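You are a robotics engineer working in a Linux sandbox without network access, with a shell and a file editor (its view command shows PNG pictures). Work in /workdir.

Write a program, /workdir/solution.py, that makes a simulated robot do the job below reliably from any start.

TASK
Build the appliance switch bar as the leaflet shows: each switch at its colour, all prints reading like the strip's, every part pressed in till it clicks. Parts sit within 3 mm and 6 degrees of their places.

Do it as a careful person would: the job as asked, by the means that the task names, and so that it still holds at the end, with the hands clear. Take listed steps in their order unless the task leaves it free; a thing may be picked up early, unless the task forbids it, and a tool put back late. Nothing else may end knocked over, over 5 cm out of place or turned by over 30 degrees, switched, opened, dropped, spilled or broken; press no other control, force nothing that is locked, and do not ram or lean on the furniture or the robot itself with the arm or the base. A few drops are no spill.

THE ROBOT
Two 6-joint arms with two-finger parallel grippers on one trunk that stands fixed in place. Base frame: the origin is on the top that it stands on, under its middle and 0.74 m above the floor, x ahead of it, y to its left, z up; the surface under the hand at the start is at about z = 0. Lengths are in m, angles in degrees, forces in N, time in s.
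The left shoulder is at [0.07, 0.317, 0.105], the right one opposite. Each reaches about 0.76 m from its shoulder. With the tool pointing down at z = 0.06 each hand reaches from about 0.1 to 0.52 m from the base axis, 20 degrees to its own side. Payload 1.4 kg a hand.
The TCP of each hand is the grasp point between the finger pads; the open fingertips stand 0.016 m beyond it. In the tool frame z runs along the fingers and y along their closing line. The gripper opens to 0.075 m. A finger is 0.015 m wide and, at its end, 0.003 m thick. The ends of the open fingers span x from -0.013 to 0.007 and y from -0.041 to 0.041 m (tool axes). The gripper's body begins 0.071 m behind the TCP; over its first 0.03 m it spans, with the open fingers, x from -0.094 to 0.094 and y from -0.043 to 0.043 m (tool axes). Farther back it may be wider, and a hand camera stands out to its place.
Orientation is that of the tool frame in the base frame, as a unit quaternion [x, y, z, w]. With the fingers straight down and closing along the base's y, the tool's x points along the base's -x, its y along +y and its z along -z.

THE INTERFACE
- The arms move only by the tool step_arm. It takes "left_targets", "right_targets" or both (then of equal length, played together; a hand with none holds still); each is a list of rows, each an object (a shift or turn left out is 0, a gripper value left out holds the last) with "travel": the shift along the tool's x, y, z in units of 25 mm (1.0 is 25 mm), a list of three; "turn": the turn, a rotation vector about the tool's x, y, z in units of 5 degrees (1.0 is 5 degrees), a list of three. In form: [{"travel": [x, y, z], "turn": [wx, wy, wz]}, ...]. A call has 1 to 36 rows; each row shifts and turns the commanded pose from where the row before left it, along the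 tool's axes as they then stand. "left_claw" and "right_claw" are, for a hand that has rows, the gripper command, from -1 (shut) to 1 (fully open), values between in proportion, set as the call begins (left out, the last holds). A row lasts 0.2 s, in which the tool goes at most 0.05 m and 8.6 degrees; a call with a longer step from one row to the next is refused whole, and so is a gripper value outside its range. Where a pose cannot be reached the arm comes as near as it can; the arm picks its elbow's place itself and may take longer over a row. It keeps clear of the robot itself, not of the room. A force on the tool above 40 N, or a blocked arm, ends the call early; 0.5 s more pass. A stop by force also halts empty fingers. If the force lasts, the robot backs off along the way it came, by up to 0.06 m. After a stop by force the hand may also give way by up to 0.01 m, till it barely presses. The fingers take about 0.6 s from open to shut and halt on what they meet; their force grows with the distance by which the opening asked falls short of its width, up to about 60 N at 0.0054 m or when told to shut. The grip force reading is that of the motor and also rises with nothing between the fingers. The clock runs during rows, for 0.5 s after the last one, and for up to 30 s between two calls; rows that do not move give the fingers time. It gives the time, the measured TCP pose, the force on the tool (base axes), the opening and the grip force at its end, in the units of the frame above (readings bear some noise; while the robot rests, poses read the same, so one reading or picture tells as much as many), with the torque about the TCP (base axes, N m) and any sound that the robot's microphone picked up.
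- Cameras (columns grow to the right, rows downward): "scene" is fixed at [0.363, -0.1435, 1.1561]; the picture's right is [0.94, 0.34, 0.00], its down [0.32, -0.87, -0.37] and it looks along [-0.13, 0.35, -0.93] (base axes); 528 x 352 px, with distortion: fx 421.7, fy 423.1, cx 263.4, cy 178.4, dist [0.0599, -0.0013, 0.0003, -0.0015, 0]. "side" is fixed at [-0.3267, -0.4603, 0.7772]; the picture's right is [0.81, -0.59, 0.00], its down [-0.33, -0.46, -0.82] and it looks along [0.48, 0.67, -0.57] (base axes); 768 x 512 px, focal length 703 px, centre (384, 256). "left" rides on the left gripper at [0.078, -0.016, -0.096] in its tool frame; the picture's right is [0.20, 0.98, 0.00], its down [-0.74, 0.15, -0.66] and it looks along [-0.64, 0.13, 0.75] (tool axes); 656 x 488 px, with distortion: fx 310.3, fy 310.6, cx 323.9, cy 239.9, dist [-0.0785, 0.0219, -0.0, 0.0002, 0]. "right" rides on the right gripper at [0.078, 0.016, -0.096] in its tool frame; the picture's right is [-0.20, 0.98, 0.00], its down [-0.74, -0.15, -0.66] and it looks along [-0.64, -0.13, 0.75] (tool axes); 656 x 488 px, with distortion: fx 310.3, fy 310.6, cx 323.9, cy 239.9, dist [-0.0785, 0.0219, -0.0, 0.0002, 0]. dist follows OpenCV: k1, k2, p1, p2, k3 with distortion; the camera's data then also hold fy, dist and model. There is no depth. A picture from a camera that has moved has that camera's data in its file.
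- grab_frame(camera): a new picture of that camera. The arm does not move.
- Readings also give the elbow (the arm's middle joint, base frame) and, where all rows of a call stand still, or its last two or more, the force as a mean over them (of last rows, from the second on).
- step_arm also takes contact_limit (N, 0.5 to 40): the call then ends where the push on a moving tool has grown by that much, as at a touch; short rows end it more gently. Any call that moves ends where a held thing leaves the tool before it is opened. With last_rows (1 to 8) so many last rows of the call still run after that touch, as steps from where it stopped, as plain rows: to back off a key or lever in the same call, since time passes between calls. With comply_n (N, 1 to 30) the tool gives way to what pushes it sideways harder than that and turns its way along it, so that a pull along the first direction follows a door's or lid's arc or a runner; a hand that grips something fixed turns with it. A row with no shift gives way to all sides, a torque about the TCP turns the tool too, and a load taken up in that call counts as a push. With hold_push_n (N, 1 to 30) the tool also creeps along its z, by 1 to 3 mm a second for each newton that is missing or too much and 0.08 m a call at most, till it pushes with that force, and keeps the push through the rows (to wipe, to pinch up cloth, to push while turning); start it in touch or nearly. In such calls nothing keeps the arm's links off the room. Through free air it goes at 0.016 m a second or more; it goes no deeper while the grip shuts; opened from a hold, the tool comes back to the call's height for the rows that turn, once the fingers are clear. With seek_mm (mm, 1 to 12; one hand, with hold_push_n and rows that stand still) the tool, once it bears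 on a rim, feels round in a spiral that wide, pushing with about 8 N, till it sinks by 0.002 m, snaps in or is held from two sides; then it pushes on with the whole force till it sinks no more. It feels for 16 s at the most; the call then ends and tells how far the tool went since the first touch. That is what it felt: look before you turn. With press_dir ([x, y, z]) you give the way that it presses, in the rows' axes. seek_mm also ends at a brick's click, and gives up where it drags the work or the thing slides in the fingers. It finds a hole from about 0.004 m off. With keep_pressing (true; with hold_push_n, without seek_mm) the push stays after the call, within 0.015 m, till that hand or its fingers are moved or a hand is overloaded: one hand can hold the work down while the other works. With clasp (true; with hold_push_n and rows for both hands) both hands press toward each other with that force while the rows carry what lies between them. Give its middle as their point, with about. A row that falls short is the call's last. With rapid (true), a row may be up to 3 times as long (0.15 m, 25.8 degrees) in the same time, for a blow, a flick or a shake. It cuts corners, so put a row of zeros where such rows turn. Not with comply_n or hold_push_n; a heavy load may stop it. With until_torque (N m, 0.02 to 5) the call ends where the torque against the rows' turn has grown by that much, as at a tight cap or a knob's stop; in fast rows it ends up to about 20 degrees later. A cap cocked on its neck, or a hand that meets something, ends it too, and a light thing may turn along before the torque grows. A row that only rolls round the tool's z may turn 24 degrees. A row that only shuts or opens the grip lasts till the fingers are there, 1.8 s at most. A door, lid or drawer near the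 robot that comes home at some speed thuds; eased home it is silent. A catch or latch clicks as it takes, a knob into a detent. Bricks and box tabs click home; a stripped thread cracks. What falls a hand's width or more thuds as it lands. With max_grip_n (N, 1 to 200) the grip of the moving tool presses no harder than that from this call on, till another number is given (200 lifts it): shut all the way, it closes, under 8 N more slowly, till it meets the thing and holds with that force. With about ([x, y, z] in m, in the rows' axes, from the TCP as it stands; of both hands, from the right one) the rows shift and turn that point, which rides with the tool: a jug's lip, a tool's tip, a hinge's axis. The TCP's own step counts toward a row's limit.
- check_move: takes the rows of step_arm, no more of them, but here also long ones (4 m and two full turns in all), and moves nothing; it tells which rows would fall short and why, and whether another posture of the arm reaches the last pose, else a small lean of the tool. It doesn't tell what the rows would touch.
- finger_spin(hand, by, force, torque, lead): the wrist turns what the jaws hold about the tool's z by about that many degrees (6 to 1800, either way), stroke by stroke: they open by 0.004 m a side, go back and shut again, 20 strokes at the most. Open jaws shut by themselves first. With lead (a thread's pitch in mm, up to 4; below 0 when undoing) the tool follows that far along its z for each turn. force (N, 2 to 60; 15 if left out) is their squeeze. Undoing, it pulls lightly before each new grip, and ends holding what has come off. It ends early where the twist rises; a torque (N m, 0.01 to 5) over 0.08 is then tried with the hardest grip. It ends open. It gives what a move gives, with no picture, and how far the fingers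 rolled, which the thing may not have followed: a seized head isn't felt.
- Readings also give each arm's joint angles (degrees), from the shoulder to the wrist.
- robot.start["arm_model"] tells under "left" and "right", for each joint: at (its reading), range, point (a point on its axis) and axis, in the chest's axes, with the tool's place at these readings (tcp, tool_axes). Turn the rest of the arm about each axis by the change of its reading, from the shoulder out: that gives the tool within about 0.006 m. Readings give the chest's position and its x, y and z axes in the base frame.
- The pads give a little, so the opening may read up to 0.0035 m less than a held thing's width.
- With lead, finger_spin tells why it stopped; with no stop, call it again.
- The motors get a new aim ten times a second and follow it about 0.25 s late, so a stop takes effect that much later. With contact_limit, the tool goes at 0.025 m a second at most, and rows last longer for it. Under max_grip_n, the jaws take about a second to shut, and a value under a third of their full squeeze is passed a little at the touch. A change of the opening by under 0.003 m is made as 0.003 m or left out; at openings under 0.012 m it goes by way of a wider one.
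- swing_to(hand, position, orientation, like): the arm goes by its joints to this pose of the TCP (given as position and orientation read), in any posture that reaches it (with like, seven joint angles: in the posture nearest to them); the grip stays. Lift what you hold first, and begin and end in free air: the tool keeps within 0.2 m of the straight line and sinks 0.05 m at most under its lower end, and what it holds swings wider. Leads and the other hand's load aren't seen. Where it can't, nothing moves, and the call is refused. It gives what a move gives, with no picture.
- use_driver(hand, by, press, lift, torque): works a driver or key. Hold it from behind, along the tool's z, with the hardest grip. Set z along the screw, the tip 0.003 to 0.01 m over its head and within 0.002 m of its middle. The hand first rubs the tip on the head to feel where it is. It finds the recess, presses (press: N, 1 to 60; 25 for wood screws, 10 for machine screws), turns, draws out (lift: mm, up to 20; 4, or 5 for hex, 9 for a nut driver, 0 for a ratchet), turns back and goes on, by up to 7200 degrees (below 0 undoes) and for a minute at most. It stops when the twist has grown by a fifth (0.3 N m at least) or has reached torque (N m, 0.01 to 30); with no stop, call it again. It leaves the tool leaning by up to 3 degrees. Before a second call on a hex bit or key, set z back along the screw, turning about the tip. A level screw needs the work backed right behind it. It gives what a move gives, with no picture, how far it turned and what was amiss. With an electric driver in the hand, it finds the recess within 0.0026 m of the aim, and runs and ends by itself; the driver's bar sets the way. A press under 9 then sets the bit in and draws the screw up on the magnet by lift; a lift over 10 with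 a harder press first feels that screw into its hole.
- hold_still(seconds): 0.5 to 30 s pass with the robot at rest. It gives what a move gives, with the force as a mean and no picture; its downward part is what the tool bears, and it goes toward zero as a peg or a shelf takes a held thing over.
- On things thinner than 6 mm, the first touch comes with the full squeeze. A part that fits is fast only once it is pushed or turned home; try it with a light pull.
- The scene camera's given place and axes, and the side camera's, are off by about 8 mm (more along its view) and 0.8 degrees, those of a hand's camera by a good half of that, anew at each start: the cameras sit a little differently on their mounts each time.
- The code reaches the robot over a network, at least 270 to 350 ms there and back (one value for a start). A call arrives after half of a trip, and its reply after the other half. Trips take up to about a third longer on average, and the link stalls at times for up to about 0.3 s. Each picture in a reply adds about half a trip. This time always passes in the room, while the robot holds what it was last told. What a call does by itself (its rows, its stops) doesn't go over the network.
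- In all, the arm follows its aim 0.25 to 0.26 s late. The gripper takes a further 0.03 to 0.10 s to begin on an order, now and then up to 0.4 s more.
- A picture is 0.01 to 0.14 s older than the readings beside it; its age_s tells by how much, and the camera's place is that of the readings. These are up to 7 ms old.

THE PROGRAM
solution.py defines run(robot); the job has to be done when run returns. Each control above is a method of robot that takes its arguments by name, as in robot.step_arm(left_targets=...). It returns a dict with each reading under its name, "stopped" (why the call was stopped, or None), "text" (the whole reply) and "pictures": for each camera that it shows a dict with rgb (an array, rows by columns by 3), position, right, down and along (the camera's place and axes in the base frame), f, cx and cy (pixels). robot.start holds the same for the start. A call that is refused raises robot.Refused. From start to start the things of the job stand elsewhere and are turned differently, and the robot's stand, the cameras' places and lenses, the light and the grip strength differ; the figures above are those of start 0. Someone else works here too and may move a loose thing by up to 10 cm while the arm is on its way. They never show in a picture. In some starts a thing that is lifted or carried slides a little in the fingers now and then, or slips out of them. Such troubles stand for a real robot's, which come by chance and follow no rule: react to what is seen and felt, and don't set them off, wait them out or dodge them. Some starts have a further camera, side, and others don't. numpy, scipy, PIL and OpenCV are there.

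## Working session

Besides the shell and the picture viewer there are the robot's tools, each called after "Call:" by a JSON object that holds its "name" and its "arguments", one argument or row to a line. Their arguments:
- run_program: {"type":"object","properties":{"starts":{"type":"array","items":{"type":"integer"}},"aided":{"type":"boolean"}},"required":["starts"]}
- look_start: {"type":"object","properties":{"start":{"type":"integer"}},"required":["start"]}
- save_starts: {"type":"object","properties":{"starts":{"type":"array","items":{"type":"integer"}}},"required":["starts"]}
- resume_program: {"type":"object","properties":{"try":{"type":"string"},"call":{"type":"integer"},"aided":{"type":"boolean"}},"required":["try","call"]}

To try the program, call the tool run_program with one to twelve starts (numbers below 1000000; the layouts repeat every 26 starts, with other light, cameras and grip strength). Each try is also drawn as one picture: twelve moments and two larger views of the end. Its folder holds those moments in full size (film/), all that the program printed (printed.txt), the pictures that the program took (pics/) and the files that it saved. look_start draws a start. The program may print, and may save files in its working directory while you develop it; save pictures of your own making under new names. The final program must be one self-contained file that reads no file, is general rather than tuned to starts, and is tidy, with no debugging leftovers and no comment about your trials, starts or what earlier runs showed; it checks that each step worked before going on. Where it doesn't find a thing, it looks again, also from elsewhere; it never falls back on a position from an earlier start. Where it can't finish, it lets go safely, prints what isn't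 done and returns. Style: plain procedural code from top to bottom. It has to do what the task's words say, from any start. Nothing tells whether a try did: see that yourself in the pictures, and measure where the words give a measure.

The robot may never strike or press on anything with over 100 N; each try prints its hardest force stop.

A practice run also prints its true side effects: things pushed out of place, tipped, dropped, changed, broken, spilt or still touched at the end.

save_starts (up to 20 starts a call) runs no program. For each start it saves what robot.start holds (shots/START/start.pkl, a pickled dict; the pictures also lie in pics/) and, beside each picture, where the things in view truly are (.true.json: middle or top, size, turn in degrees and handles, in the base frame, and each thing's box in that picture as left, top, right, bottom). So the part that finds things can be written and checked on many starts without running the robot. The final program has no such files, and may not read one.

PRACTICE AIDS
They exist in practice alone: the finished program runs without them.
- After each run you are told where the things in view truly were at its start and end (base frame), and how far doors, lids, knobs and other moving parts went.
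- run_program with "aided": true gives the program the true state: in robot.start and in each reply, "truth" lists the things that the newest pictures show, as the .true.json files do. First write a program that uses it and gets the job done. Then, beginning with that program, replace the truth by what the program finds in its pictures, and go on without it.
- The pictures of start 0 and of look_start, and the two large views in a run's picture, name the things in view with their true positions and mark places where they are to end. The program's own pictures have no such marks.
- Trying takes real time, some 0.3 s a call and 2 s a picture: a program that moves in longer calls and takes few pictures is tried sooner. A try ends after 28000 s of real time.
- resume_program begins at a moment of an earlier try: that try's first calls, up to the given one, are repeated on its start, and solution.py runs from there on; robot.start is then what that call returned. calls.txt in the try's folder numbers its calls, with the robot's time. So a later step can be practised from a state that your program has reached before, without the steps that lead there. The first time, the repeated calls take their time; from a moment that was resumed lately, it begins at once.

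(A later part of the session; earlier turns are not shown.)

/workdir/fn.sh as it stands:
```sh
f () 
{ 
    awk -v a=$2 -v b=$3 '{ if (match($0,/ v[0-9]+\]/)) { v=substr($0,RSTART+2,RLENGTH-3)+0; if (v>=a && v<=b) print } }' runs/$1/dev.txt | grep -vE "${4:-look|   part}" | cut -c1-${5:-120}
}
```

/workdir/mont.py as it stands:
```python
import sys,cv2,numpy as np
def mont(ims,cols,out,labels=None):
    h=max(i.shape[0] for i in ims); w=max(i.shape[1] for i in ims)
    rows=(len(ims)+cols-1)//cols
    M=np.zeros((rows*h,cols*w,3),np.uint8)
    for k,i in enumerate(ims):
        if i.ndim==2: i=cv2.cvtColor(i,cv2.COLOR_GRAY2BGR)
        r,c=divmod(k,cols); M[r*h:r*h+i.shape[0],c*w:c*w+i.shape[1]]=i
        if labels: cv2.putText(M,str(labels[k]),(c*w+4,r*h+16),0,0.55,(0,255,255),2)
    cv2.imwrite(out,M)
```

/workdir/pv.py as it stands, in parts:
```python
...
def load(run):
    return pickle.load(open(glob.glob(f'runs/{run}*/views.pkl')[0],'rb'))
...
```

```bash
cd /workdir; cat src/5_planning.py src/6_handling.py
```

```text
# ---------------------------------------------------------------- planning a part's way to its seat

def grasp_pair(place, tilt, width, cost, pad=(1, 0, 13), play=8):
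    """The two grasps that close along the place's y, tilted about it, with the place at this point of the pads."""
    return [Record(tool=place @ turn("y", tilt) @ DOWN @ turn("z", flip) @ inv(shift(*pad)),
                   width=width, opening=min(75, width + 2 * play), cost=cost) for flip in (0, 180)]


def grasps_for(kind):
    """Grasps as poses of the tool in the part's frame; the usual ones cost nothing."""
    grasps = []
    if kind == "grommet":
        for tilt, play in lattice((-16, -8, 0, -25, 12, -35, 24, 35), (7, 4)):
            place = shift(0, 0, 2.6 + 4.5 * abs(np.sin(np.radians(tilt))))
            pad = (1.3 - np.clip(tilt / 8, -2, 2), 0, 16)
            grasps += grasp_pair(place, tilt, 25.5, abs(tilt + 12) // 10 + 7 - play, pad, play)[:1]
        for tilt, play in lattice(np.arange(48, 313, 12), (7, 4)):
            from_below = CAP - 2.4 - 6.5 * abs(np.sin(np.radians(tilt)))
            height, depth = (CAP / 2, 12) if abs(tilt - 180) > 55 else (from_below, 16)
            grasps += grasp_pair(shift(0, 0, height), tilt, 25.5, 11 - play, (1.3, 0, depth), play)[:1]
        grasps += grasp_pair(shift(0, 0, -1.5), 180, 16, 12, (1.3, 0, 16), 4)[:1]
    elif kind in FRAMES:
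        width = np.ptp(SHAPES[kind].skin[:, 1])
        for x, tilt, depth in lattice((0, -30, 30, -60, 60), (0, -12, 12, -24, 24), (9, 14)):
            cost = (x / 15) ** 2 + abs(tilt) // 13 * 2 + depth - 9
            grasps += grasp_pair(shift(x, 0, 4.5), tilt, width, cost, (0, 0, depth))
        for x, side, tilt in lattice((-13, 13, -39, 39, -65, 65), (-1, 1), (0,) if kind == "grid" else (0, -20, 20)):
            rail = shift(x, side * (width / 2 - 4.8), 4.5)
            grasps += grasp_pair(rail, tilt, 9.6, 12 + abs(x) // 20, (-1.5, 0, 13.5), 6)
        inner, outer = SHAPES[kind].solids[-1, :2, 0]
        for end, tilt in lattice((-1, 1), (0, -22, 22, -36, 36, -44, 44, -47.5, 47.5)):
            end_bar = shift(end * (inner + outer) / 2, tilt / 10, 5 + abs(tilt) / 14) @ turn("z", 90)
            pair = grasp_pair(end_bar, tilt, outer - inner, 14, (1.3, 0, 13), 6)
            grasps += [grasp for grasp in pair if grasp.tool[2, 0] < 0.5]
    else:
        flange, across, deep = shift(0, 0, FLANGE / 2), turn("z", 90), shift(0, 0, -4.8) @ turn("x", 90)
        grasps += grasp_pair(flange, 0, 38, 0, (-1, 0, 13)) + grasp_pair(flange @ across, 0, 24.8, 12, (-1, 0, 13))
        grasps += grasp_pair(shift(0, 0, -10), 180, 32.9, 3)
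        for side in (-1, 1):
            grasps += grasp_pair(flange, 20 * side, 38, 6, (-1, 0, 13))
            for tilt in (126, 135, 144):
                grasps += grasp_pair(shift(2 * side, 0, -13), tilt * side, 32.9, 3)
            for tilt in (36, 42, 48, 57, 66, 75, 84.4, 94, 103, 112, 122, 132):
                grasps += grasp_pair(flange @ shift(3.5 * side, 0, 0), tilt * side, 38, 0 if tilt in (42, 84.4) else 1)
                grasps += grasp_pair(flange @ shift(6 * side, 0, 0), tilt * side, 38, 8, play=4)
            for tilt in (42, 54, 66, 78, 90, 102, 114, 126, 138):
                grasps += grasp_pair(deep @ shift(3 * side, 0, 0), tilt * side, 34.8, 12, play=5)
                grasps += grasp_pair(flange @ across @ shift(10 * side, 0, 0), tilt * side, 24.8, 3)
            grasps += grasp_pair(flange @ shift(10.5 * side, 0, 0), 84.4 * side, 38, 9, play=5)
    return grasps


def hold_costs(hand, tools, opening, planes, lean, least=1):
    """How awkward it is to take or let go of a part with the tool at these poses; endless where it can't be done."""
    costs = np.full(len(tools), np.inf)
    left = np.flatnonzero(hand.usable & (tools[:, 2, 2] < -np.cos(np.radians(lean))))
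    if len(left):
        q, above = joints_for(hand, np.array([tools[left], hover_over(tools[left])]))
        spare = np.minimum(slack(q), slack(above) + 1)
        left, q, above, spare = (values[spare > 1.5] for values in (left, q, above, spare))
    if len(left):
        gap = np.minimum(clearance(hand, q, planes, opening), clearance(hand, above, planes, opening) - 2)
        askew = np.maximum(opening * np.abs(tools[left, 2, 1]) - 6, 0)
        strain = np.abs(q[:, 4]) / 60 + np.maximum(q[:, 2] - 128, 0) / 4 + askew
        costs[left] = np.where(gap > least, 14 / np.maximum(gap, 1) + 8 / spare + strain, np.inf)
    return costs + 3 * (hand.name == "right")


def placing_costs(hand, plan, grasp, planes, least=1):
    tools = plan.poses @ grasp.tool
    return np.r_[hold_costs(hand, tools[plan.is_seat], grasp.width + 5, planes, plan.lean, least),
                 hold_costs(hand, tools[~plan.is_seat], grasp.opening, planes, 66, least)]


def topples(poses):
    return np.isclose(poses[..., 2, 2], np.cos(np.radians(TOPPLE)))


def ways_to_set_down(part):
    """The right way up, and the ways of resting or toppling that lead there from how the part lies now."""
    if part.kind in FRAMES:
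        return [np.eye(4), *FRAME_TOPPLING] if part.upside_down else [np.eye(4)]
    if part.kind in MODULES:
        rests = [rest @ turn("z", angle) for rest in MODULE_RESTS for angle in (0, 180)]
        now = max(rests, key=lambda rest: rest[2, :3] @ part.pose[2, :3])
        if now[2, 2] < -0.9:
            return [UPRIGHT, now, MODULE_TOPPLING, MODULE_TOPPLING @ turn("z", 180)]
        return [UPRIGHT] if now[2, 2] > 0.9 else [UPRIGHT, now]
    standing, tipped, on_edge, upside_down = GROMMET_RESTS
    halfway = (tipped, raised(on_edge @ turn("y", 5), 2.7)) if part.pose[2, 2] < 0.5 else ()
    rests = [standing] + [rest @ turn("z", angle) for rest in halfway for angle in (0, 180)]
    return rests + [upside_down] if part.pose[2, 2] < -0.5 else rests


def resting_places(part, seat):
    """Poses on free bench, near the part and its seat, in which it can be set down for a new grasp."""
    hand, is_frame, effort = job.hands["left"], part.kind in FRAMES, min(part.failures, 4)
    planes = faces([*surroundings(hand, part), *arm_solids(hand, hand.q)[:5]])
    spots = lattice(np.arange(BENCH[0] + 70, BENCH[1] - 60, 20), np.arange(BENCH[2] + 70, BENCH[3] - 10, 20), [10])
    turns = turn("z", np.arange(-85, 86, 10) if is_frame else np.arange(0, 360, 20))
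    spines = spots[:, None, None] + carry(turns, lattice(np.arange(-120, 121, 40) if is_frame else [0], [0], [0]))
    rooms = (distance(planes, spines.reshape(-1, 3)).reshape(spines.shape[:3]) * is_over_bench(spines, 10)).min(2)
    free = rooms > 45 - 3 * effort
    detour = 0.6 * norm(spots - seat[:3, 3], axis=1) + 0.4 * norm(spots - part.pose[:3, 3], axis=1)
    merit = 2.5 * np.minimum(rooms.max(1), 90) + 60 * is_over_bench(spots, 130) - detour
    chosen = []
    for k in np.argsort(-merit):
        is_apart = all(norm(spots[k] - spots[other]) > (45 if is_frame else 65) for other in chosen)
        if free[k].any() and is_apart and len(chosen) < 9 + 3 * effort + 30 * part.upside_down:
            chosen.append(k)
    return [shift(*spots[k, :2], 0) @ turns[free[k]] @ rest for k in chosen for rest in ways_to_set_down(part)]


def make_plan(part, seat):
    """The poses that the part can be brought to, with the cost of getting from each to the seat."""
    seats = seat @ turn("z", np.arange(0, 360, 90 if part.kind == "grommet" else 360))[:0 if part.upside_down else None]
    poses = np.concatenate([seats, *resting_places(part, seat)])
    plan = Record(poses=poses, is_seat=np.arange(len(poses)) < len(seats), lean=12 if part.kind in MODULES else 28,
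                  planes={name: faces(surroundings(hand, part)) for name, hand in job.hands.items()})
    dearest = 4 * (part.failures + (part.pose[2, 2] < (0.9 if part.kind == "grommet" else -0.9)))
    dearest += 14 * part.upside_down + 5 * (part.kind in FRAMES)
    costs = np.array([placing_costs(hand, plan, grasp, plan.planes[hand.name]) + grasp.cost / 2
                      for hand in job.hands.values() for grasp in grasps_for(part.kind) if grasp.cost <= dearest])
    detour = (norm(poses[:, :3, 3] - seat[:3, 3], axis=1) + norm(poses[:, :3, 3] - part.pose[:3, 3], axis=1)) / 150
    plan.to_go = np.select([plan.is_seat, topples(poses)], [0, 100 + detour], np.inf)
    for _ in range(4):
        onward = (costs + plan.to_go).min(1, keepdims=True)
        plan.to_go = np.minimum(plan.to_go, (costs + onward).min(0) + detour + 12)
    return plan


def like_poses(part):
    """The poses that can't be told from the part's own."""
    return part.pose @ turn("z", np.arange(0, 360, 15 if part.kind == "grommet" else 360))


def choose_grasp(part, plan):
    """The best hand and grasp for the part as it lies, if there is one. After failures, chance has a say."""
    poses, options = like_poses(part), []
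    for hand in job.hands.values():
        for grasp in grasps_for(part.kind):
            costs = hold_costs(hand, poses @ grasp.tool, grasp.opening, plan.planes[hand.name], 56)
            costs += grasp.cost + part.failures * job.random.uniform(0, 4, len(poses))
            options.append((costs.min(), hand, grasp, poses[costs.argmin()]))
    least, best = np.inf, (None, None)
    for cost, hand, grasp, pose in sorted(options, key=lambda option: option[0]):
        if cost + (0 if abs(grasp.tool[2, 2]) > 0.85 else plan.to_go[~plan.is_seat].min()) < least:
            cost += (placing_costs(hand, plan, grasp, plan.planes[hand.name]) + plan.to_go).min()
            if cost < least:
                least, best, part.pose = cost, (hand, grasp), pose
    return best


def choose_place(hand, plan, may_fit):
    """The index of the best of the plan's poses for the part as it is held, if it can be brought to any."""
    as_held = Record(tool=inv(hand.grip), width=hand.grasp.width, opening=hand.grasp.opening)
    costs = placing_costs(hand, plan, as_held, faces(surroundings(hand)), -0.7) + np.minimum(plan.to_go, 500)
    costs += norm(joints_for(hand, plan.poses @ as_held.tool) - hand.q, axis=1) / 100
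    costs[plan.is_seat] += 0 if may_fit else np.inf
    return costs.argmin() if np.isfinite(costs.min()) else None


def touches(spot, turns, width, but=None, moves=()):
    """Ways to set the fingertips on a spot and then move them, as (cost, hand, pose of the tool), the best first."""
    ways = []
    for hand in job.hands.values():
        tools = spot @ turns @ DOWN @ shift(-1.3, 0, -16)
        planes = faces(surroundings(hand, None if moves else but))
        costs = hold_costs(hand, tools, width, planes, 56) + 30 * (1 + tools[:, 2, 2])
        for move in moves:
            tools, costs = tools[np.isfinite(costs)], costs[np.isfinite(costs)]
            costs += hold_costs(hand, shift(*move) @ tools, width, faces(surroundings(hand, but)), 56)
        ways += [(cost, hand, tool) for cost, tool in zip(costs, tools) if np.isfinite(cost)]
    return sorted(ways, key=lambda way: way[0])


def choose_shove(part):
    """A hand, a pose of its shut fingers behind the part and a move that pushes that to where it is easier to take."""
    skin = carry(part.pose, SHAPES[part.kind].skin)
    middle = (skin.min(0) + skin.max(0)) / 2
    planes = {name: faces(surroundings(hand, part)) for name, hand in job.hands.items()}
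    left = job.hands["left"]
    near = faces([*surroundings(left, part), *arm_solids(left, left.q)[:5]])
    headings = turn("z", np.arange(0, 360, 20) + job.random.uniform(0, 20))[:, :3, 0]
    room = np.array([[distance(near, skin + heading * far).min() for far in (0, 9, 22, 45)] for heading in headings])
    free = (room.min(1) > np.minimum(room[:, 0] - 1, 4)) & is_over_bench(middle + 45 * headings, 45)
    ends = (shift(*45 * headings.T)[:, None] @ like_poses(part)).reshape(-1, 4, 4)
    costs = np.min([hold_costs(hand, ends @ grasp.tool, grasp.opening, planes[hand.name], 56) + grasp.cost
                    for hand in job.hands.values() for grasp in grasps_for(part.kind)], 0)
    costs = costs.reshape(len(headings), -1).min(1)
    towards, lean, spin = job.random.uniform(0, (360, 55, 360), (900, 3)).T
    turns = turn("z", towards) @ turn("y", lean) @ turn("z", spin)
    for heading in headings[free][np.argsort((np.minimum(costs, 40) - np.minimum(room[:, -1], 90) / 3)[free])]:
        for gap in (9, 20):
            spot, move = middle + (((skin - middle) @ heading).min() - gap) * heading, (gap + 40) * heading
            ways = touches(shift(*spot[:2], skin[:, 2].min() + 8), turns, 0, part, [move, move / 2])
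            if ways and ways[0][0] < 45:
                return *ways[0][1:], move
    raise Trouble("the part can't be got at")


# ---------------------------------------------------------------- picking up and setting down

def is_empty(hand):
    return hand.width < max(hand.grasp.width - 9, 3)


def check_hold(hand, leeway=(0.4, 0.3, 0.4, 0.4, 0.5, 0.4)):
    """Looks how the part sits in the fingers, where it may have slid."""
    part, view = hand.held, look(hand)
    if is_empty(hand):
        raise Trouble("the part has left the fingers")
    shape, screens, pads = SHAPES[part.kind], screens_for(view, part), view.tool @ shift(0, 0, 10)
    steady = align(view, shape, part.pose, pads, leeway, screens)
    slid = fit(view, shape, part.pose, pads, (3, 0.8, 3, 1.5, 6, 1.5), screens, 0.72)
    is_telling = part.kind not in FRAMES or not is_edge_on(view, slid.pose)
    result = slid if is_telling and slid.score > steady.score + 0.1 else steady
    dbg('  hold %.2f %.2f' % (steady.score, slid.score), 'n', result.count, 'w %.1f' % hand.width, untwist(inv(part.pose) @ result.pose))
    if result.score < (0.2 if part.kind == "grommet" else 0.45):
        raise Trouble("the part is not seen in the fingers")
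    part.pose = result.pose
    if part.kind in MODULES:
        read_module(view, part, screens)
    hand.grip = inv(view.tool) @ part.pose
    hand.grip[1, 3] *= part.kind != "grommet"
    return view


def look_again(hand, part):
    """A close look before touching a part. Gives the view, or None if what it shows calls for a new plan."""
    before, kind, view = part.pose, part.kind, look(hand)
    there = refit(view, part, 0.35)
    dbg('  refit', there, '%.2f' % part.score, part.kind, untwist(inv(before) @ part.pose))
    if there is not None:
        there = reconsider(view, part, part.score * there) or there
    if there is False:
        forget(part)
    notice(view, part)
    if there is None:
        raise Trouble("the part is out of sight")
    change = untwist(inv(before) @ part.pose)
    return view if there and part.kind == kind and norm(change[:3]) < 7 and norm(change[3:]) < 12 else None


def pick_up(hand, part, grasp):
    call_on(hand)
    approach(hand, part.pose @ grasp.tool, grasp.opening)
    view = look_again(hand, part)
    if view is None:
        return
    tool = part.pose @ grasp.tool @ view.bias
    glide(hand, tool)
    dbg('  arrive', tool_at(hand, hand.q)[:3, 3] - tool[:3, 3], 'dq', hand.q - hand.aim, 'q', hand.q.round(), 'gap', clearance(hand, hand.q[None], faces(surroundings(hand, part)), hand.width), job.reading[hand.name + '_contact_force'])
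    if settle(hand, tool, 1.2) > 3:
        raise Trouble("the fingers did not get round the part")
    set_fingers(hand, 0, max_grip_n=40 if part.kind == "grommet" else 55)
    dbg('  grip', tool_at(hand, hand.q)[:3, 3] - tool[:3, 3], 'w %.1f' % hand.width, 'of', grasp.width, job.reading[hand.name + '_grasp_force'])
    hand.held, hand.grasp, hand.source, hand.misfits, part.misses = part, grasp, tool @ inv(view.bias), 0, 0
    hand.grip = inv(tool_at(hand, hand.q) @ inv(view.bias)) @ part.pose
    hand.grip = shift(0, -(hand.grip @ grasp.tool)[1, 3], 0) @ hand.grip
    glide(hand, raised(tool, 18))
    check_hold(hand, (1.2, 0.7, 1.2, 1, 1, 1))


def let_go(hand, width, straight_back=0):
    """Opens the fingers and backs off."""
    hand.held.pose = tool_at(hand, hand.q) @ hand.grip
    hand.held = None
    set_fingers(hand, width)
    if straight_back:
        glide(hand, tool_at(hand, hand.q) @ shift(0, 0, -straight_back))
    glide(hand, hover_over(tool_at(hand, hand.q)))


def set_down(hand, pose):
    part = hand.held
    approach(hand, pose @ inv(hand.grip))
    view = check_hold(hand)
    notice(view)
    if distance(faces(surroundings(hand)), carry(pose, SHAPES[part.kind].skin)).min() < -3:
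        raise Trouble("the place is taken")
    pose = min((pose, pose @ turn("z", 180)), key=lambda each: norm(each - part.pose))
    tool = pose @ inv(hand.grip) @ view.bias
    glide(hand, tool)
    dbg('  down', tool_at(hand, hand.q)[:3, 3] - tool[:3, 3], job.reading[hand.name + '_contact_force'])
    if settle(hand, tool, 3) > 7:
        raise Trouble("the part did not get to its place")
    let_go(hand, hand.grasp.opening, 20 * topples(pose))
    if topples(pose):
        forget(part)
        set_fingers(hand, 75)
        notice(look(hand))


def put_back(hand):
    """Sets the held part down where it came from, or as far above that as it now needs."""
    planes, points = faces(surroundings(hand)), carry(hand.source, load_points(hand))
    height = max(0, -points[:, 2].min())
    while height < 40 and distance(planes, points + (0, 0, height)).min() < -1.5:
        height += 1
    set_down(hand, raised(hand.source @ hand.grip, height))


def shove(part):
    """Slides a part that the fingers can't get round along the bench, and looks where it has got to."""
    hand, tool, move = choose_shove(part)
    dbg('SHOVE', part.kind, part.pose[:3, 3], hand.name, move)
    call_on(hand)
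    approach(hand, tool, 0)
    before, view = part.pose, look_again(hand, part)
    if view is not None:
        tool = shift(*(part.pose - before)[:2, 3], 0) @ tool @ view.bias
        glide(hand, tool)
        if settle(hand, tool, 1.5) > 4:
            raise Trouble("the fingers did not get behind the part")
        part.pose, part.misses = shift(*move * 40 / norm(move)) @ part.pose, 0
        glide(hand, shift(*move) @ tool, 0.15)
        glide(hand, shift(*0.9 * move) @ hover_over(tool))
        set_fingers(hand, 75)
        look_again(hand, part)


# ---------------------------------------------------------------- fitting

def count_fitted():
    return sum(part.fitted for part in job.parts)


def has_clicked():
    return job.clicks > count_fitted()


def line_up(hand, pose, tip):
    """Brings the held part to a pose, by pictures that show both it and the bar."""
    reach = 120 if hand.held.kind in FRAMES else 0 if hand.held.kind == "grommet" else 19
    for attempt in range(5):
        view = look(hand) if hand.held.kind == "grommet" else check_hold(hand)
        tool = pose @ inv(hand.grip) @ view.bias
        error = untwist(inv(pose @ shift(*tip)) @ hand.held.pose @ shift(*tip))
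        dbg('  line', np.round(error, 1).tolist(), view.placed)
        if abs(error[5]) > 90 and reach:
            raise Trouble("the print runs the other way")
        worst = max(norm(error[:2]), abs(error[2]) / 3, abs(np.radians(error[5])) * reach)
        if attempt == 4 or view.placed and worst < 0.7:
            return
        if norm(error[:3]) > 3 or norm(error[3:5]) > 2:
            glide(hand, tool)
            settle(hand, tool, 0.7)
        else:
            nudge(hand, carry(hand.grip, tip), -pose[:3, :3] @ error[:3] * (1, 1, 0.5), error[5] * (reach > 0))


def push_till_click(hand, most):
    """Pushes down on what the hand touches, harder and harder till one more part has clicked, and eases off."""
    anchor(hand)
    start = tool_at(hand, hand.aim)
    for depth in range(5, 55, 5):
        if has_clicked() or job.reading[hand.name + "_contact_force"][2] > most:
            break
        glide(hand, raised(start, -depth))
        dbg('   push', depth, 'f %.1f' % job.reading[hand.name + "_contact_force"][2], 'moved', tool_at(hand, hand.q)[:3, 3] - start[:3, 3])
    glide(hand, start, 0.15, lead=0)


def feel_for_opening(hand):
    down = -tool_at(hand, hand.q)[2, :3]
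    step(hand, [np.eye(4)] * 3, hold_push_n=6, seek_mm=4, press_dir=down.tolist())
    hand.anchored = False


def lower(hand, seat, depth, feel):
    """Lowers the lined-up part into its seat. Where it stands on a rim it is not forced but lifted again."""
    start, read = tool_at(hand, hand.aim), tool_at(hand, hand.q)
    level = read[2, 3] - (hand.held.pose[2, 3] - seat[2, 3])
    for height in (depth - 10, -1) if depth > 15 else (-1,):
        glide(hand, raised(start, level + height - read[2, 3]), 0.15)
        blocked = level + height + (5.5 if hand.held.kind == "grommet" else 4)
        dbg('   enter', height, 'reached %.1f' % (tool_at(hand, hand.q)[2, 3] - level), (tool_at(hand, hand.q) - read)[:2, 3], job.reading[hand.name + '_contact_force'])
        if feel and tool_at(hand, hand.q)[2, 3] > blocked:
            feel_for_opening(hand)
            dbg('   SEEK reached %.1f' % (tool_at(hand, hand.q)[2, 3] - level), (tool_at(hand, hand.q) - read)[:2, 3], job.reading[hand.name + '_contact_force'])
            start = raised(tool_at(hand, hand.q), start[2, 3] - tool_at(hand, hand.q)[2, 3])
        if tool_at(hand, hand.q)[2, 3] > blocked and not has_clicked():
            dbg('   BLOCKED')
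            glide(hand, start)
            return False
    return True


def insert(hand, seat):
    """Puts the held part into its seat, pushes it and lets go."""
    part = hand.held
    depth = {"grommet": STEM + 2, "grid": 7, "plate": 13}.get(part.kind, BODY)
    approach(hand, seat @ inv(hand.grip))
    if part.kind == "grommet":
        check_hold(hand, (1, 0.5, 1, 1, 3, 1))
    hand.misfits += 1
    for attempt in range(3):
        aside = job.random.normal(0, 0.8 if part.kind == "grommet" else 0.3, 2) * (attempt > 0)
        line_up(hand, shift(*aside, depth + 3) @ seat, (0, 0, -depth * (part.kind not in FRAMES)))
        if lower(hand, seat, depth, part.kind in FRAMES or part.kind in MODULES and attempt == 2):
            push_till_click(hand, 19)
            dbg('  FITTED', part.kind, job.clicks, 'of', count_fitted() + 1)
            return let_go(hand, hand.grasp.width + 5)
    raise Trouble("the part did not go in")


def is_in_seat(hand, part, seat):
    view = look(hand)
    result = fit(view, SHAPES[part.kind], seat, seat, (2, 2, 4, 3, 3, 3), screens_for(view, part))
    error = untwist(inv(seat) @ result.pose)
    dbg('  SEATED', part.kind, job.clicks, '%.2f' % result.score, error)
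    seen = result.score > (0.3 if part.kind == "grommet" else 0.5)
    return seen and norm(error[:2]) < 3 and error[2] < 5 and norm(error[3:5]) < 10


def press(part, seat, along):
    """Presses a part that is in its seat with the fingertips, on either side of any opening or rocker."""
    sizes = {"grommet": (CAP, 0), "grid": (GRID_THICK, 41), "plate": (PLATE_THICK, 46)}
    top, width = sizes.get(part.kind, (FLANGE, 30.5))
    spin, tilt = lattice(np.arange(0, 360, 180 if width else 15), (0, -10, 10, -20, 20)).T
    for _, hand, tool in touches(seat @ shift(along, 0, top + 1.5), turn("z", spin) @ turn("y", tilt), width, part)[:1]:
        dbg('PRESS', part.kind, along)
        call_on(hand)
        approach(hand, tool, width)
        tool = tool @ look(hand).bias
        glide(hand, raised(tool, 4))
        settle(hand, raised(tool, 4), 1)
        glide(hand, raised(tool, -1))
        push_till_click(hand, 25)
        rise(hand)


def rise(hand):
    """Gets a hand that is near the work clear of it."""
    tool = tool_at(hand, hand.q)
    if tool[2, 3] < 90:
        goals = [goal for goal in (hover_over(tool), raised(tool, 35)) if slack(joints_for(hand, goal)) > -3]
        if goals:
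            glide(hand, goals[0])
        else:
            follow(hand, [hand.q - (0, 7, 0, 0, 0, 0)], 0.5)
```

```bash
cd /workdir; . ./fn.sh; f 042_start100 25 60 "look|   part|push|line" 170; cat dev.py
```

```text
[95 191s v25]   hold 0.64 0.63 n 78 w 24.3 [ 0.1 -0.  -0.1 -0.  -0.1  0. ]
[104 204s v28]    enter -1 reached 1.1 [0.1 0.2] [0.2, -0.1, 2.6]
[108 211s v28]   REPLY step_arm None | ['heard: snap'] ['heard', 'truth']
[109 215s v28]   FITTED grommet 2 of 2
[111 221s v28] DROP grid flagged
[111 221s v28] PICK grid at [-158.1  137.5   12.7] left cost 14 from [-0.  -0.7  0.7] x [-0.  -0.7 -0.7]
[115 227s v29]   refit True 0.73 grid [ 0.2 -0.6  1.3 -0.1  0.1  0.2]
[116 231s v29]   arrive [-0.2  0.5  0.8] dq [ 0.1  0.1 -0.4  0.3  0.3  0. ] q [ 48.  21. 107.  17.  30.  37.] gap [4.8] [0.8, 0.5, 0.2]
[117 232s v29]   grip [-0.4  0.3  0.7] w 25.9 of 27.099999999999994 58.2
[119 235s v30]   hold 0.94 0.98 n 255 w 25.9 [-0.1  0.4 -0.5  0.1  0.1  0.2]
[119 235s v30] PLACE grid [-230.6 -282.7   53. ] [ 0.  -1.  -0.3] False 0
[122 243s v31]   TRUTH grid frame 105 -114.0
[122 243s v31]   hold 0.78 0.75 n 255 w 25.9 [-0.1 -0.3  0.1 -0.  -0.1 -0.1]
[124 250s v31]   down [ 1.6  0.1 -2.9] [-1.1, -0.8, -0.3]
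[130 260s v32] PICK grid at [-235.4 -288.8    1.1] left cost 5.0 from [-0. -0.  1.] x [1. 0. 0.]
[134 271s v33]   refit True 0.87 grid [ 0.5 -1.4  0.   0.2  0.1  0.2]
[135 275s v33]   arrive [ 1.7  0.5 -1. ] dq [-0.1 -0.1  0.4 -0.1 -0.1  0. ] q [100.   7. 120.  49.  -2.  42.] gap [2.5] [0.7, -0.3, -0.3]
[137 279s v33]   grip [ 0.   0.2 -0.8] w 53.1 of 54.0 58.0
[139 281s v34]   hold 0.86 0.87 n 336 w 53.1 [-0.1 -0.2  0.5 -0.1 -0.1  0. ]
[139 281s v34] PLACE grid [ 0.   0.  48.5] [0. 0. 1.] True 0
[142 286s v35]   hold 0.89 0.91 n 336 w 53.1 [ 0.1  0.1  0.2 -0.   0.1  0. ]
[147 294s v36]   hold 0.94 0.94 n 336 w 53.1 [ 0.1  0.  -0.   0.1  0.1 -0. ]
[149 297s v37]   hold 0.94 0.94 n 336 w 53.1 [ 0.  0.  0.  0. -0.  0.]
[150 300s v37]    enter -1 reached 1.3 [-0.4 -0.1] [0.3, 0.0, 3.4]
[153 304s v37]   REPLY step_arm None | ['heard: snap'] ['heard', 'truth']
[154 308s v37]   FITTED grid 3 of 3
[159 318s v37] real time 173 cpu 23 mem 223


# ==== development hooks (not part of the final program)
import pickle as _pk, time as _tm, traceback as _tb, copy as _cp, atexit as _ax
np.set_printoptions(suppress=True, linewidth=200, precision=1)
_SEEN = set(); _LOG = []; _TXT = open('dev.txt', 'w'); _N = [0]
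def dbg(*a):
    print('[%d %.0fs v%d]' % (_N[0], job.reading['time'] if job.reading else 0, len(_LOG) - 1), *a, file=_TXT, flush=True)
class _Spy:
    def __init__(s, r): s._r = r; s.start = r.start; s.Refused = r.Refused
    def __getattr__(s, k):
        def f(**kw):
            _N[0] += 1; r = getattr(s._r, k)(**kw)
            if k in ('grab_frame', 'check_move') and (k not in _SEEN or r.get('heard')): _SEEN.add(k); dbg('  KEYS', k, r.get('heard'), list(r))
            if k == 'grab_frame': s.pic = r['pictures'][kw['camera']]; s.truth = r.get('truth')
            elif k == 'check_move': pass
            else:
                known = ('time', 'left_', 'right_', 'chest', 'left joints', 'right joints')
                extra = [l for l in r['text'].split('\n') if l and not l.startswith(known)]
                if extra or r['stopped']: dbg('  REPLY', k, r['stopped'], '|', extra, [x for x in r if not x.startswith(known) and x not in ('text', 'stopped', 'pictures')])
            return r
        return f
_look = look
def look(hand):
    v = _look(hand); p = dict(job.robot.pic); p['rgb'] = cv2.imencode('.png', p['rgb'])[1]
    _LOG.append(dict(pic=p, tool=v.tool, camera=v.camera, placed=v.placed, doubt=v.doubt, screens=v.screens, hand=_cp.copy(hand), hands={k: _cp.copy(h) for k, h in job.hands.items()},
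                     parts=[_cp.copy(x) for x in job.parts], held=[x is hand.held for x in job.parts], call=_N[0], bias=v.bias, clicks=job.clicks, strip=_cp.deepcopy(job.strip), truth=job.robot.truth))
    dbg('look', hand.name, 'at', v.tool[:3, 3], 'q', hand.q.round(), 'placed' if v.placed else 'doubt %s' % v.doubt, 'bias', untwist(v.bias))
    for t in job.robot.truth or []:
        if t['name'] in ('grid frame', 'clip-on face plate') and t['tilt'] > 30: dbg('  TRUTH', t['name'], t['tilt'], t['yaw'])
    return v
def _parts():
    for p in job.parts: dbg('   part', p.kind, p.pose[:3, 3], 'z', p.pose[:3, 2], 'y', p.pose[:3, 1], 'score %.2f' % p.score, 'ev %d' % p.evidence, 'FITTED' if p.fitted else '')
_run = run
def run(robot):
    t = _tm.time()
    try: _run(_Spy(robot))
    except Exception:
        dbg(_tb.format_exc()); print(_tb.format_exc()[-500:])
    finally:
        _parts(); dbg('real time %.0f cpu %.0f mem %d' % (_tm.time() - t, _tm.process_time(), __import__('resource').getrusage(0).ru_maxrss // 1000)); _pk.dump(_LOG, open('views.pkl', 'wb'))
```

```bash
cd /workdir; ls runs/042_start100 runs/042_start100/pics | head -80; cat runs/042_start100/printed.txt | tail -20
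```

```text
runs/042_start100:
calls.txt
dev.txt
film
film.png
pics
printed.txt
solution.py
views.pkl

runs/042_start100/pics:
000_left.json
000_left.png
000_right.json
000_right.png
000_scene.json
000_scene.png
000_side.json
000_side.png
006_scene.json
006_scene.png
010_left.json
010_left.png
014_left.json
014_left.png
017_left.json
017_left.png
021_left.json
021_left.png
025_left.json
025_left.png
030_left.json
030_left.png
033_left.json
033_left.png
037_left.json
037_left.png
041_left.json
041_left.png
045_left.json
045_left.png
048_left.json
048_left.png
054_left.json
054_left.png
059_left.json
059_left.png
063_left.json
063_left.png
067_left.json
067_left.png
071_left.json
071_left.png
074_left.json
074_left.png
079_left.json
079_left.png
084_left.json
084_left.png
088_left.json
088_left.png
089_left.json
089_left.png
091_left.json
091_left.png
105_left.json
105_left.png
108_left.json
108_left.png
115_left.json
115_left.png
119_left.json
119_left.png
120_left.json
120_left.png
125_left.json
125_left.png
128_left.json
128_left.png
142_left.json
Not done, as test over: grid frame, switches, fuses, face plate.
```

```bash
cd /workdir; cat > q1.py <<'E'
import pickle,sys
from types import SimpleNamespace
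for run in sys.argv[1:]:
    L=pickle.load(open(f'runs/{run}/views.pkl','rb'))
    print(run)
    for i,v in enumerate(L):
        for t in v['truth'] or []:
            if t['name'] in ('grid frame',) and i>=26: print(i,{k:t[k] for k in t if k not in('box','handles','name','size')})
E
python q1.py 042_start100 042_start96; cat pv.py
```

```text
042_start100
26 {'centre': [0.423, 0.472, 0.017], 'yaw': -90.0, 'tilt': 0, 'foot_top_z': [0.012, 0.021]}
27 {'centre': [0.423, 0.472, 0.017], 'yaw': -90.0, 'tilt': 0, 'foot_top_z': [0.012, 0.021]}
28 {'centre': [0.423, 0.472, 0.017], 'yaw': -90.0, 'tilt': 0, 'foot_top_z': [0.012, 0.021]}
29 {'centre': [0.423, 0.472, 0.017], 'yaw': -90.0, 'tilt': 0, 'foot_top_z': [0.012, 0.021]}
30 {'centre': [0.422, 0.469, 0.03], 'yaw': -90.0, 'tilt': 0, 'foot_top_z': [0.025, 0.035]}
31 {'centre': [0.027, 0.528, 0.084], 'yaw': -114.0, 'tilt': 105, 'foot_top_z': [0.056, 0.111]}
32 {'centre': [-0.005, 0.544, 0.005], 'yaw': -124.0, 'tilt': 0, 'foot_top_z': [0.0, 0.009]}
33 {'centre': [-0.005, 0.544, 0.005], 'yaw': -124.0, 'tilt': 0, 'foot_top_z': [0.0, 0.009]}
34 {'centre': [-0.005, 0.544, 0.023], 'yaw': -124.0, 'tilt': 0, 'foot_top_z': [0.018, 0.028]}
35 {'centre': [0.285, 0.31, 0.096], 'yaw': -90.0, 'tilt': 0, 'foot_top_z': [0.091, 0.101]}
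36 {'centre': [0.286, 0.31, 0.064], 'yaw': -90.0, 'tilt': 0, 'foot_top_z': [0.059, 0.069]}
37 {'centre': [0.285, 0.31, 0.064], 'yaw': -90.0, 'tilt': 0, 'foot_top_z': [0.059, 0.068]}
042_start96
26 {'centre': [0.421, 0.465, 0.031], 'yaw': -90.0, 'tilt': 0, 'foot_top_z': [0.026, 0.036]}
27 {'centre': [0.105, 0.63, 0.047], 'yaw': -45.0, 'tilt': 0, 'foot_top_z': [0.042, 0.051]}
28 {'centre': [0.104, 0.63, 0.005], 'yaw': -45.0, 'tilt': 0, 'foot_top_z': [0.0, 0.009]}
29 {'centre': [0.104, 0.629, 0.02], 'yaw': -45.0, 'tilt': 0, 'foot_top_z': [0.015, 0.025]}
30 {'centre': [0.047, 0.589, 0.086], 'yaw': -124.0, 'tilt': 105, 'foot_top_z': [0.058, 0.114]}
31 {'centre': [0.018, 0.611, 0.005], 'yaw': -133.0, 'tilt': 0, 'foot_top_z': [0.0, 0.009]}
32 {'centre': [0.018, 0.611, 0.005], 'yaw': -133.0, 'tilt': 0, 'foot_top_z': [0.0, 0.009]}
33 {'centre': [0.017, 0.611, 0.019], 'yaw': -133.0, 'tilt': 0, 'foot_top_z': [0.015, 0.024]}
34 {'centre': [0.286, 0.313, 0.096], 'yaw': -90.0, 'tilt': 0, 'foot_top_z': [0.091, 0.101]}
35 {'centre': [0.284, 0.31, 0.063], 'yaw': -90.0, 'tilt': 0, 'foot_top_z': [0.058, 0.067]}
import sys,pickle,glob
exec(''.join(open(f).read() for f in sorted(glob.glob('src/[1-9]*.py'))))
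from mont import mont
np.set_printoptions(suppress=True,linewidth=200,precision=2)
def load(run):
    return pickle.load(open(glob.glob(f'runs/{run}*/views.pkl')[0],'rb'))
def restore(L,k,parts_from=None):
    e=L[k]; p=dict(e['pic']); p['rgb']=cv2.imdecode(p['rgb'],1)
    v=make_view(p,e['camera']); v.tool=e['tool']; v.placed=e['placed']; v.doubt=e['doubt']; v.screens=e['screens']; v.bias=e['bias']
    [setattr(h,'aside',np.r_[75*(h.side>0),FOLDED[1:]]) for h in e['hands'].values()]
    [setattr(h,'usable',True) for h in e['hands'].values()]
    job.hands=e['hands']; v.hand=job.hands[e['hand'].name]
    job.parts=L[k if parts_from is None else parts_from]['parts']
    for x in job.parts:
        if not hasattr(x,'evidence'): x.evidence=1000 if x.print_seen else 0
    for x,h in zip(job.parts,e['held']):
        if h and parts_from is None: v.hand.held=x
    return v
def draw(v,items,z=1,box=None,dots=True):
    im=np.clip(v.rgb[:,:,::-1],0,255).astype(np.uint8)
    x0,y0,x1,y1=box or (0,0,*v.size)
    im=cv2.resize(im[y0:y1,x0:x1],None,fx=z,fy=z,interpolation=cv2.INTER_CUBIC)
    for shape,pose in items:
        pts,_=visible_edges(v,shape,pose)
        for x,y in project(v,pts,pose):
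            cv2.circle(im,(int(round((x-x0+.5)*z-.5)),int(round((y-y0+.5)*z-.5))),0 if z<3 else 1,(255,0,255),-1)
    return im
def around(v,pt,r):
    x,y=project(v,[pt])[0].astype(int); x=int(np.clip(x,r,v.size[0]-r)); y=int(np.clip(y,r,v.size[1]-r)); return (x-r,y-r,x+r,y+r)
if __name__=='__main__':
    L=load(sys.argv[1]); ims=[]; ks=[int(a) for a in sys.argv[2:]]
    for k in ks:
        v=restore(L,k); items=[(SHAPES[p.kind],v.tool@v.hand.grip if p is v.hand.held else p.pose) for p in job.parts]
        ims.append(draw(v,items+[(BAR,np.eye(4))] if len(ks)<3 else [],1 if len(ks)>1 else 2))
    mont(ims,min(len(ks),2 if len(ks)<5 else 3),'v/a.png',ks)
```

```bash
cd /workdir; python pv.py 042_start100 31 32; cat runs/042_start100/calls.txt | sed -n 118,132p | cut -c1-200; ls runs/042_start100/film
```

```text
118 234.8 s step_arm
119 235.2 s grab_frame
120 236.3 s check_move
121 243.1 s step_arm
122 243.4 s grab_frame
123 246.2 s swing_to
124 249.9 s step_arm
125 251.4 s step_arm
126 252.7 s step_arm
127 255.2 s step_arm
128 258.8 s step_arm
129 260.1 s step_arm
130 260.4 s grab_frame
131 266.3 s step_arm
132 266.7 s check_move
00_0s.png
01_16s.png
02_32s.png
03_49s.png
04_73s.png
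05_100s.png
06_130s.png
07_156s.png
08_191s.png
09_227s.png
10_275s.png
11_319s.png
```

View /workdir/v/a.png

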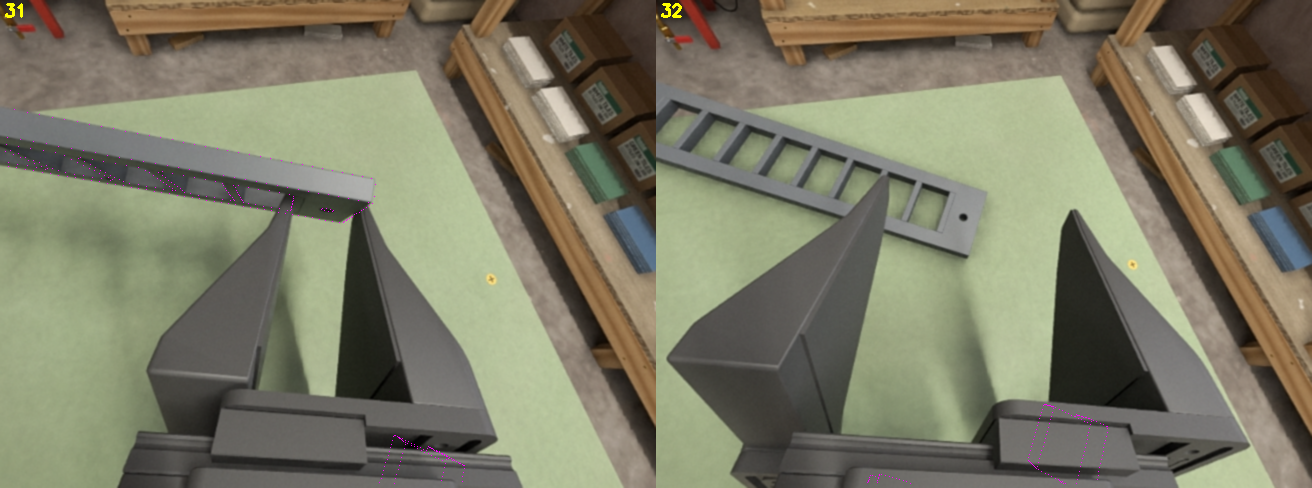

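```bash
cd /workdir; cp solution.py dev_c3.py; cat > solution.py <<'E'
import numpy as np
def run(robot):
    def show(tag):
        r = robot.grab_frame(camera='left')
        for t in r.get('truth') or []:
            if t['name']=='grid frame': print(tag, t['centre'], t['yaw'], t['tilt'], t['foot_top_z'])
    print(robot.start['left_position'], robot.start['left_orientation'], robot.start['left_gripper_width'])
    show('held')
    r = robot.step_arm(left_targets=[{}], left_claw=39/37.5-1)
    show('open')
    robot.step_arm(left_targets=[{}]*3)
    show('wait')
    for k in range(5):
        robot.step_arm(left_targets=[{'travel':[0,0,-0.2]}])
        show('back %d'%k)
E
```

```text
(no output)
```

Call:
{"name": "resume_program", "arguments": {
  "try": "042_start100",
  "call": 125,
  "aided": true
}}

```text
start 100: the program ran to its end; ended at 264 s after 15 calls; force stops 0; side effects: none; picture: runs/043_start100/film.png
truly, at the start (base frame, m): cable grommet middle [0.213, 0.157, 0.008], turned -133.0 degrees; cable grommet middle [0.413, -0.035, 0.008], turned -36.0 degrees; grid frame middle [0.423, 0.472, 0.017], turned -90.0 degrees; red oven switch module middle [0.271, -0.011, 0.012], turned -136.0 degrees; blue fridge switch module middle [0.218, 0.551, 0.012], turned -37.0 degrees; green washer switch module middle [0.301, 0.514, 0.012], turned 152.0 degrees; yellow hood switch module middle [0.221, 0.655, 0.012], turned -133.0 degrees; fuse module middle [0.305, 0.608, 0.012], turned -124.0 degrees; fuse module middle [0.37, 0.717, 0.012], turned -154.0 degrees; fuse module middle [0.077, 0.075, 0.012], turned -150.0 degrees; fuse module middle [0.142, 0.313, 0.012], turned 105.0 degrees; clip-on face plate middle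 [0.42, 0.155, 0.017], turned -90.0 degrees; red tap valve middle [0.415, -0.25, 0.035], turned -90.0 degrees; cross handle middle [0.33, -0.265, 0.007], turned -100.0 degrees; blue tap valve middle [0.415, -0.18, 0.035], turned -90.0 degrees; spout bush middle [0.33, -0.175, 0.011], turned -90.0 degrees
truly, at the end (base frame, m): cable grommet middle [0.285, 0.25, 0.024], turned -148.0 degrees; cable grommet middle [0.285, 0.37, 0.024], turned 11.0 degrees; grid frame middle [-0.005, 0.544, 0.005], turned -124.0 degrees; red oven switch module middle [0.271, -0.011, 0.012], turned -136.0 degrees; blue fridge switch module middle [0.218, 0.551, 0.012], turned -37.0 degrees; green washer switch module middle [0.301, 0.514, 0.012], turned 152.0 degrees; yellow hood switch module middle [0.221, 0.655, 0.012], turned -133.0 degrees; fuse module middle [0.305, 0.608, 0.012], turned -124.0 degrees; fuse module middle [0.37, 0.717, 0.012], turned -154.0 degrees; fuse module middle [0.077, 0.075, 0.012], turned -150.0 degrees; fuse module middle [0.142, 0.313, 0.012], turned 105.0 degrees; clip-on face plate middle [0.42, 0.155, 0.017], turned -90.0 degrees; pillar base ring middle [0.245, -0.275, 0.004], turned -90.0 degrees; cross handle middle [0.33, -0.265, 0.007], turned -100.0 degrees; blue index button middle [0.245, -0.2, 0.008], turned -90.0 degrees; spout bush middle [0.33, -0.175, 0.011], turned -90.0 degrees
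[0.0621, 0.6431, 0.0678] [0.154, 0.834, 0.146, -0.509] 0.0259
held [0.006, 0.538, 0.049] -115.0 106 [0.021, 0.077]
open [-0.005, 0.544, 0.005] -124.0 0 [0.0, 0.009]
wait [-0.005, 0.544, 0.005] -124.0 0 [0.0, 0.009]
back 0 [-0.005, 0.544, 0.005] -124.0 0 [0.0, 0.009]
back 1 [-0.005, 0.544, 0.005] -124.0 0 [0.0, 0.009]
back 2 [-0.005, 0.544, 0.005] -124.0 0 [0.0, 0.009]
back 3 [-0.005, 0.544, 0.005] -124.0 0 [0.0, 0.009]
back 4 [-0.005, 0.544, 0.005] -124.0 0 [0.0, 0.009]
```

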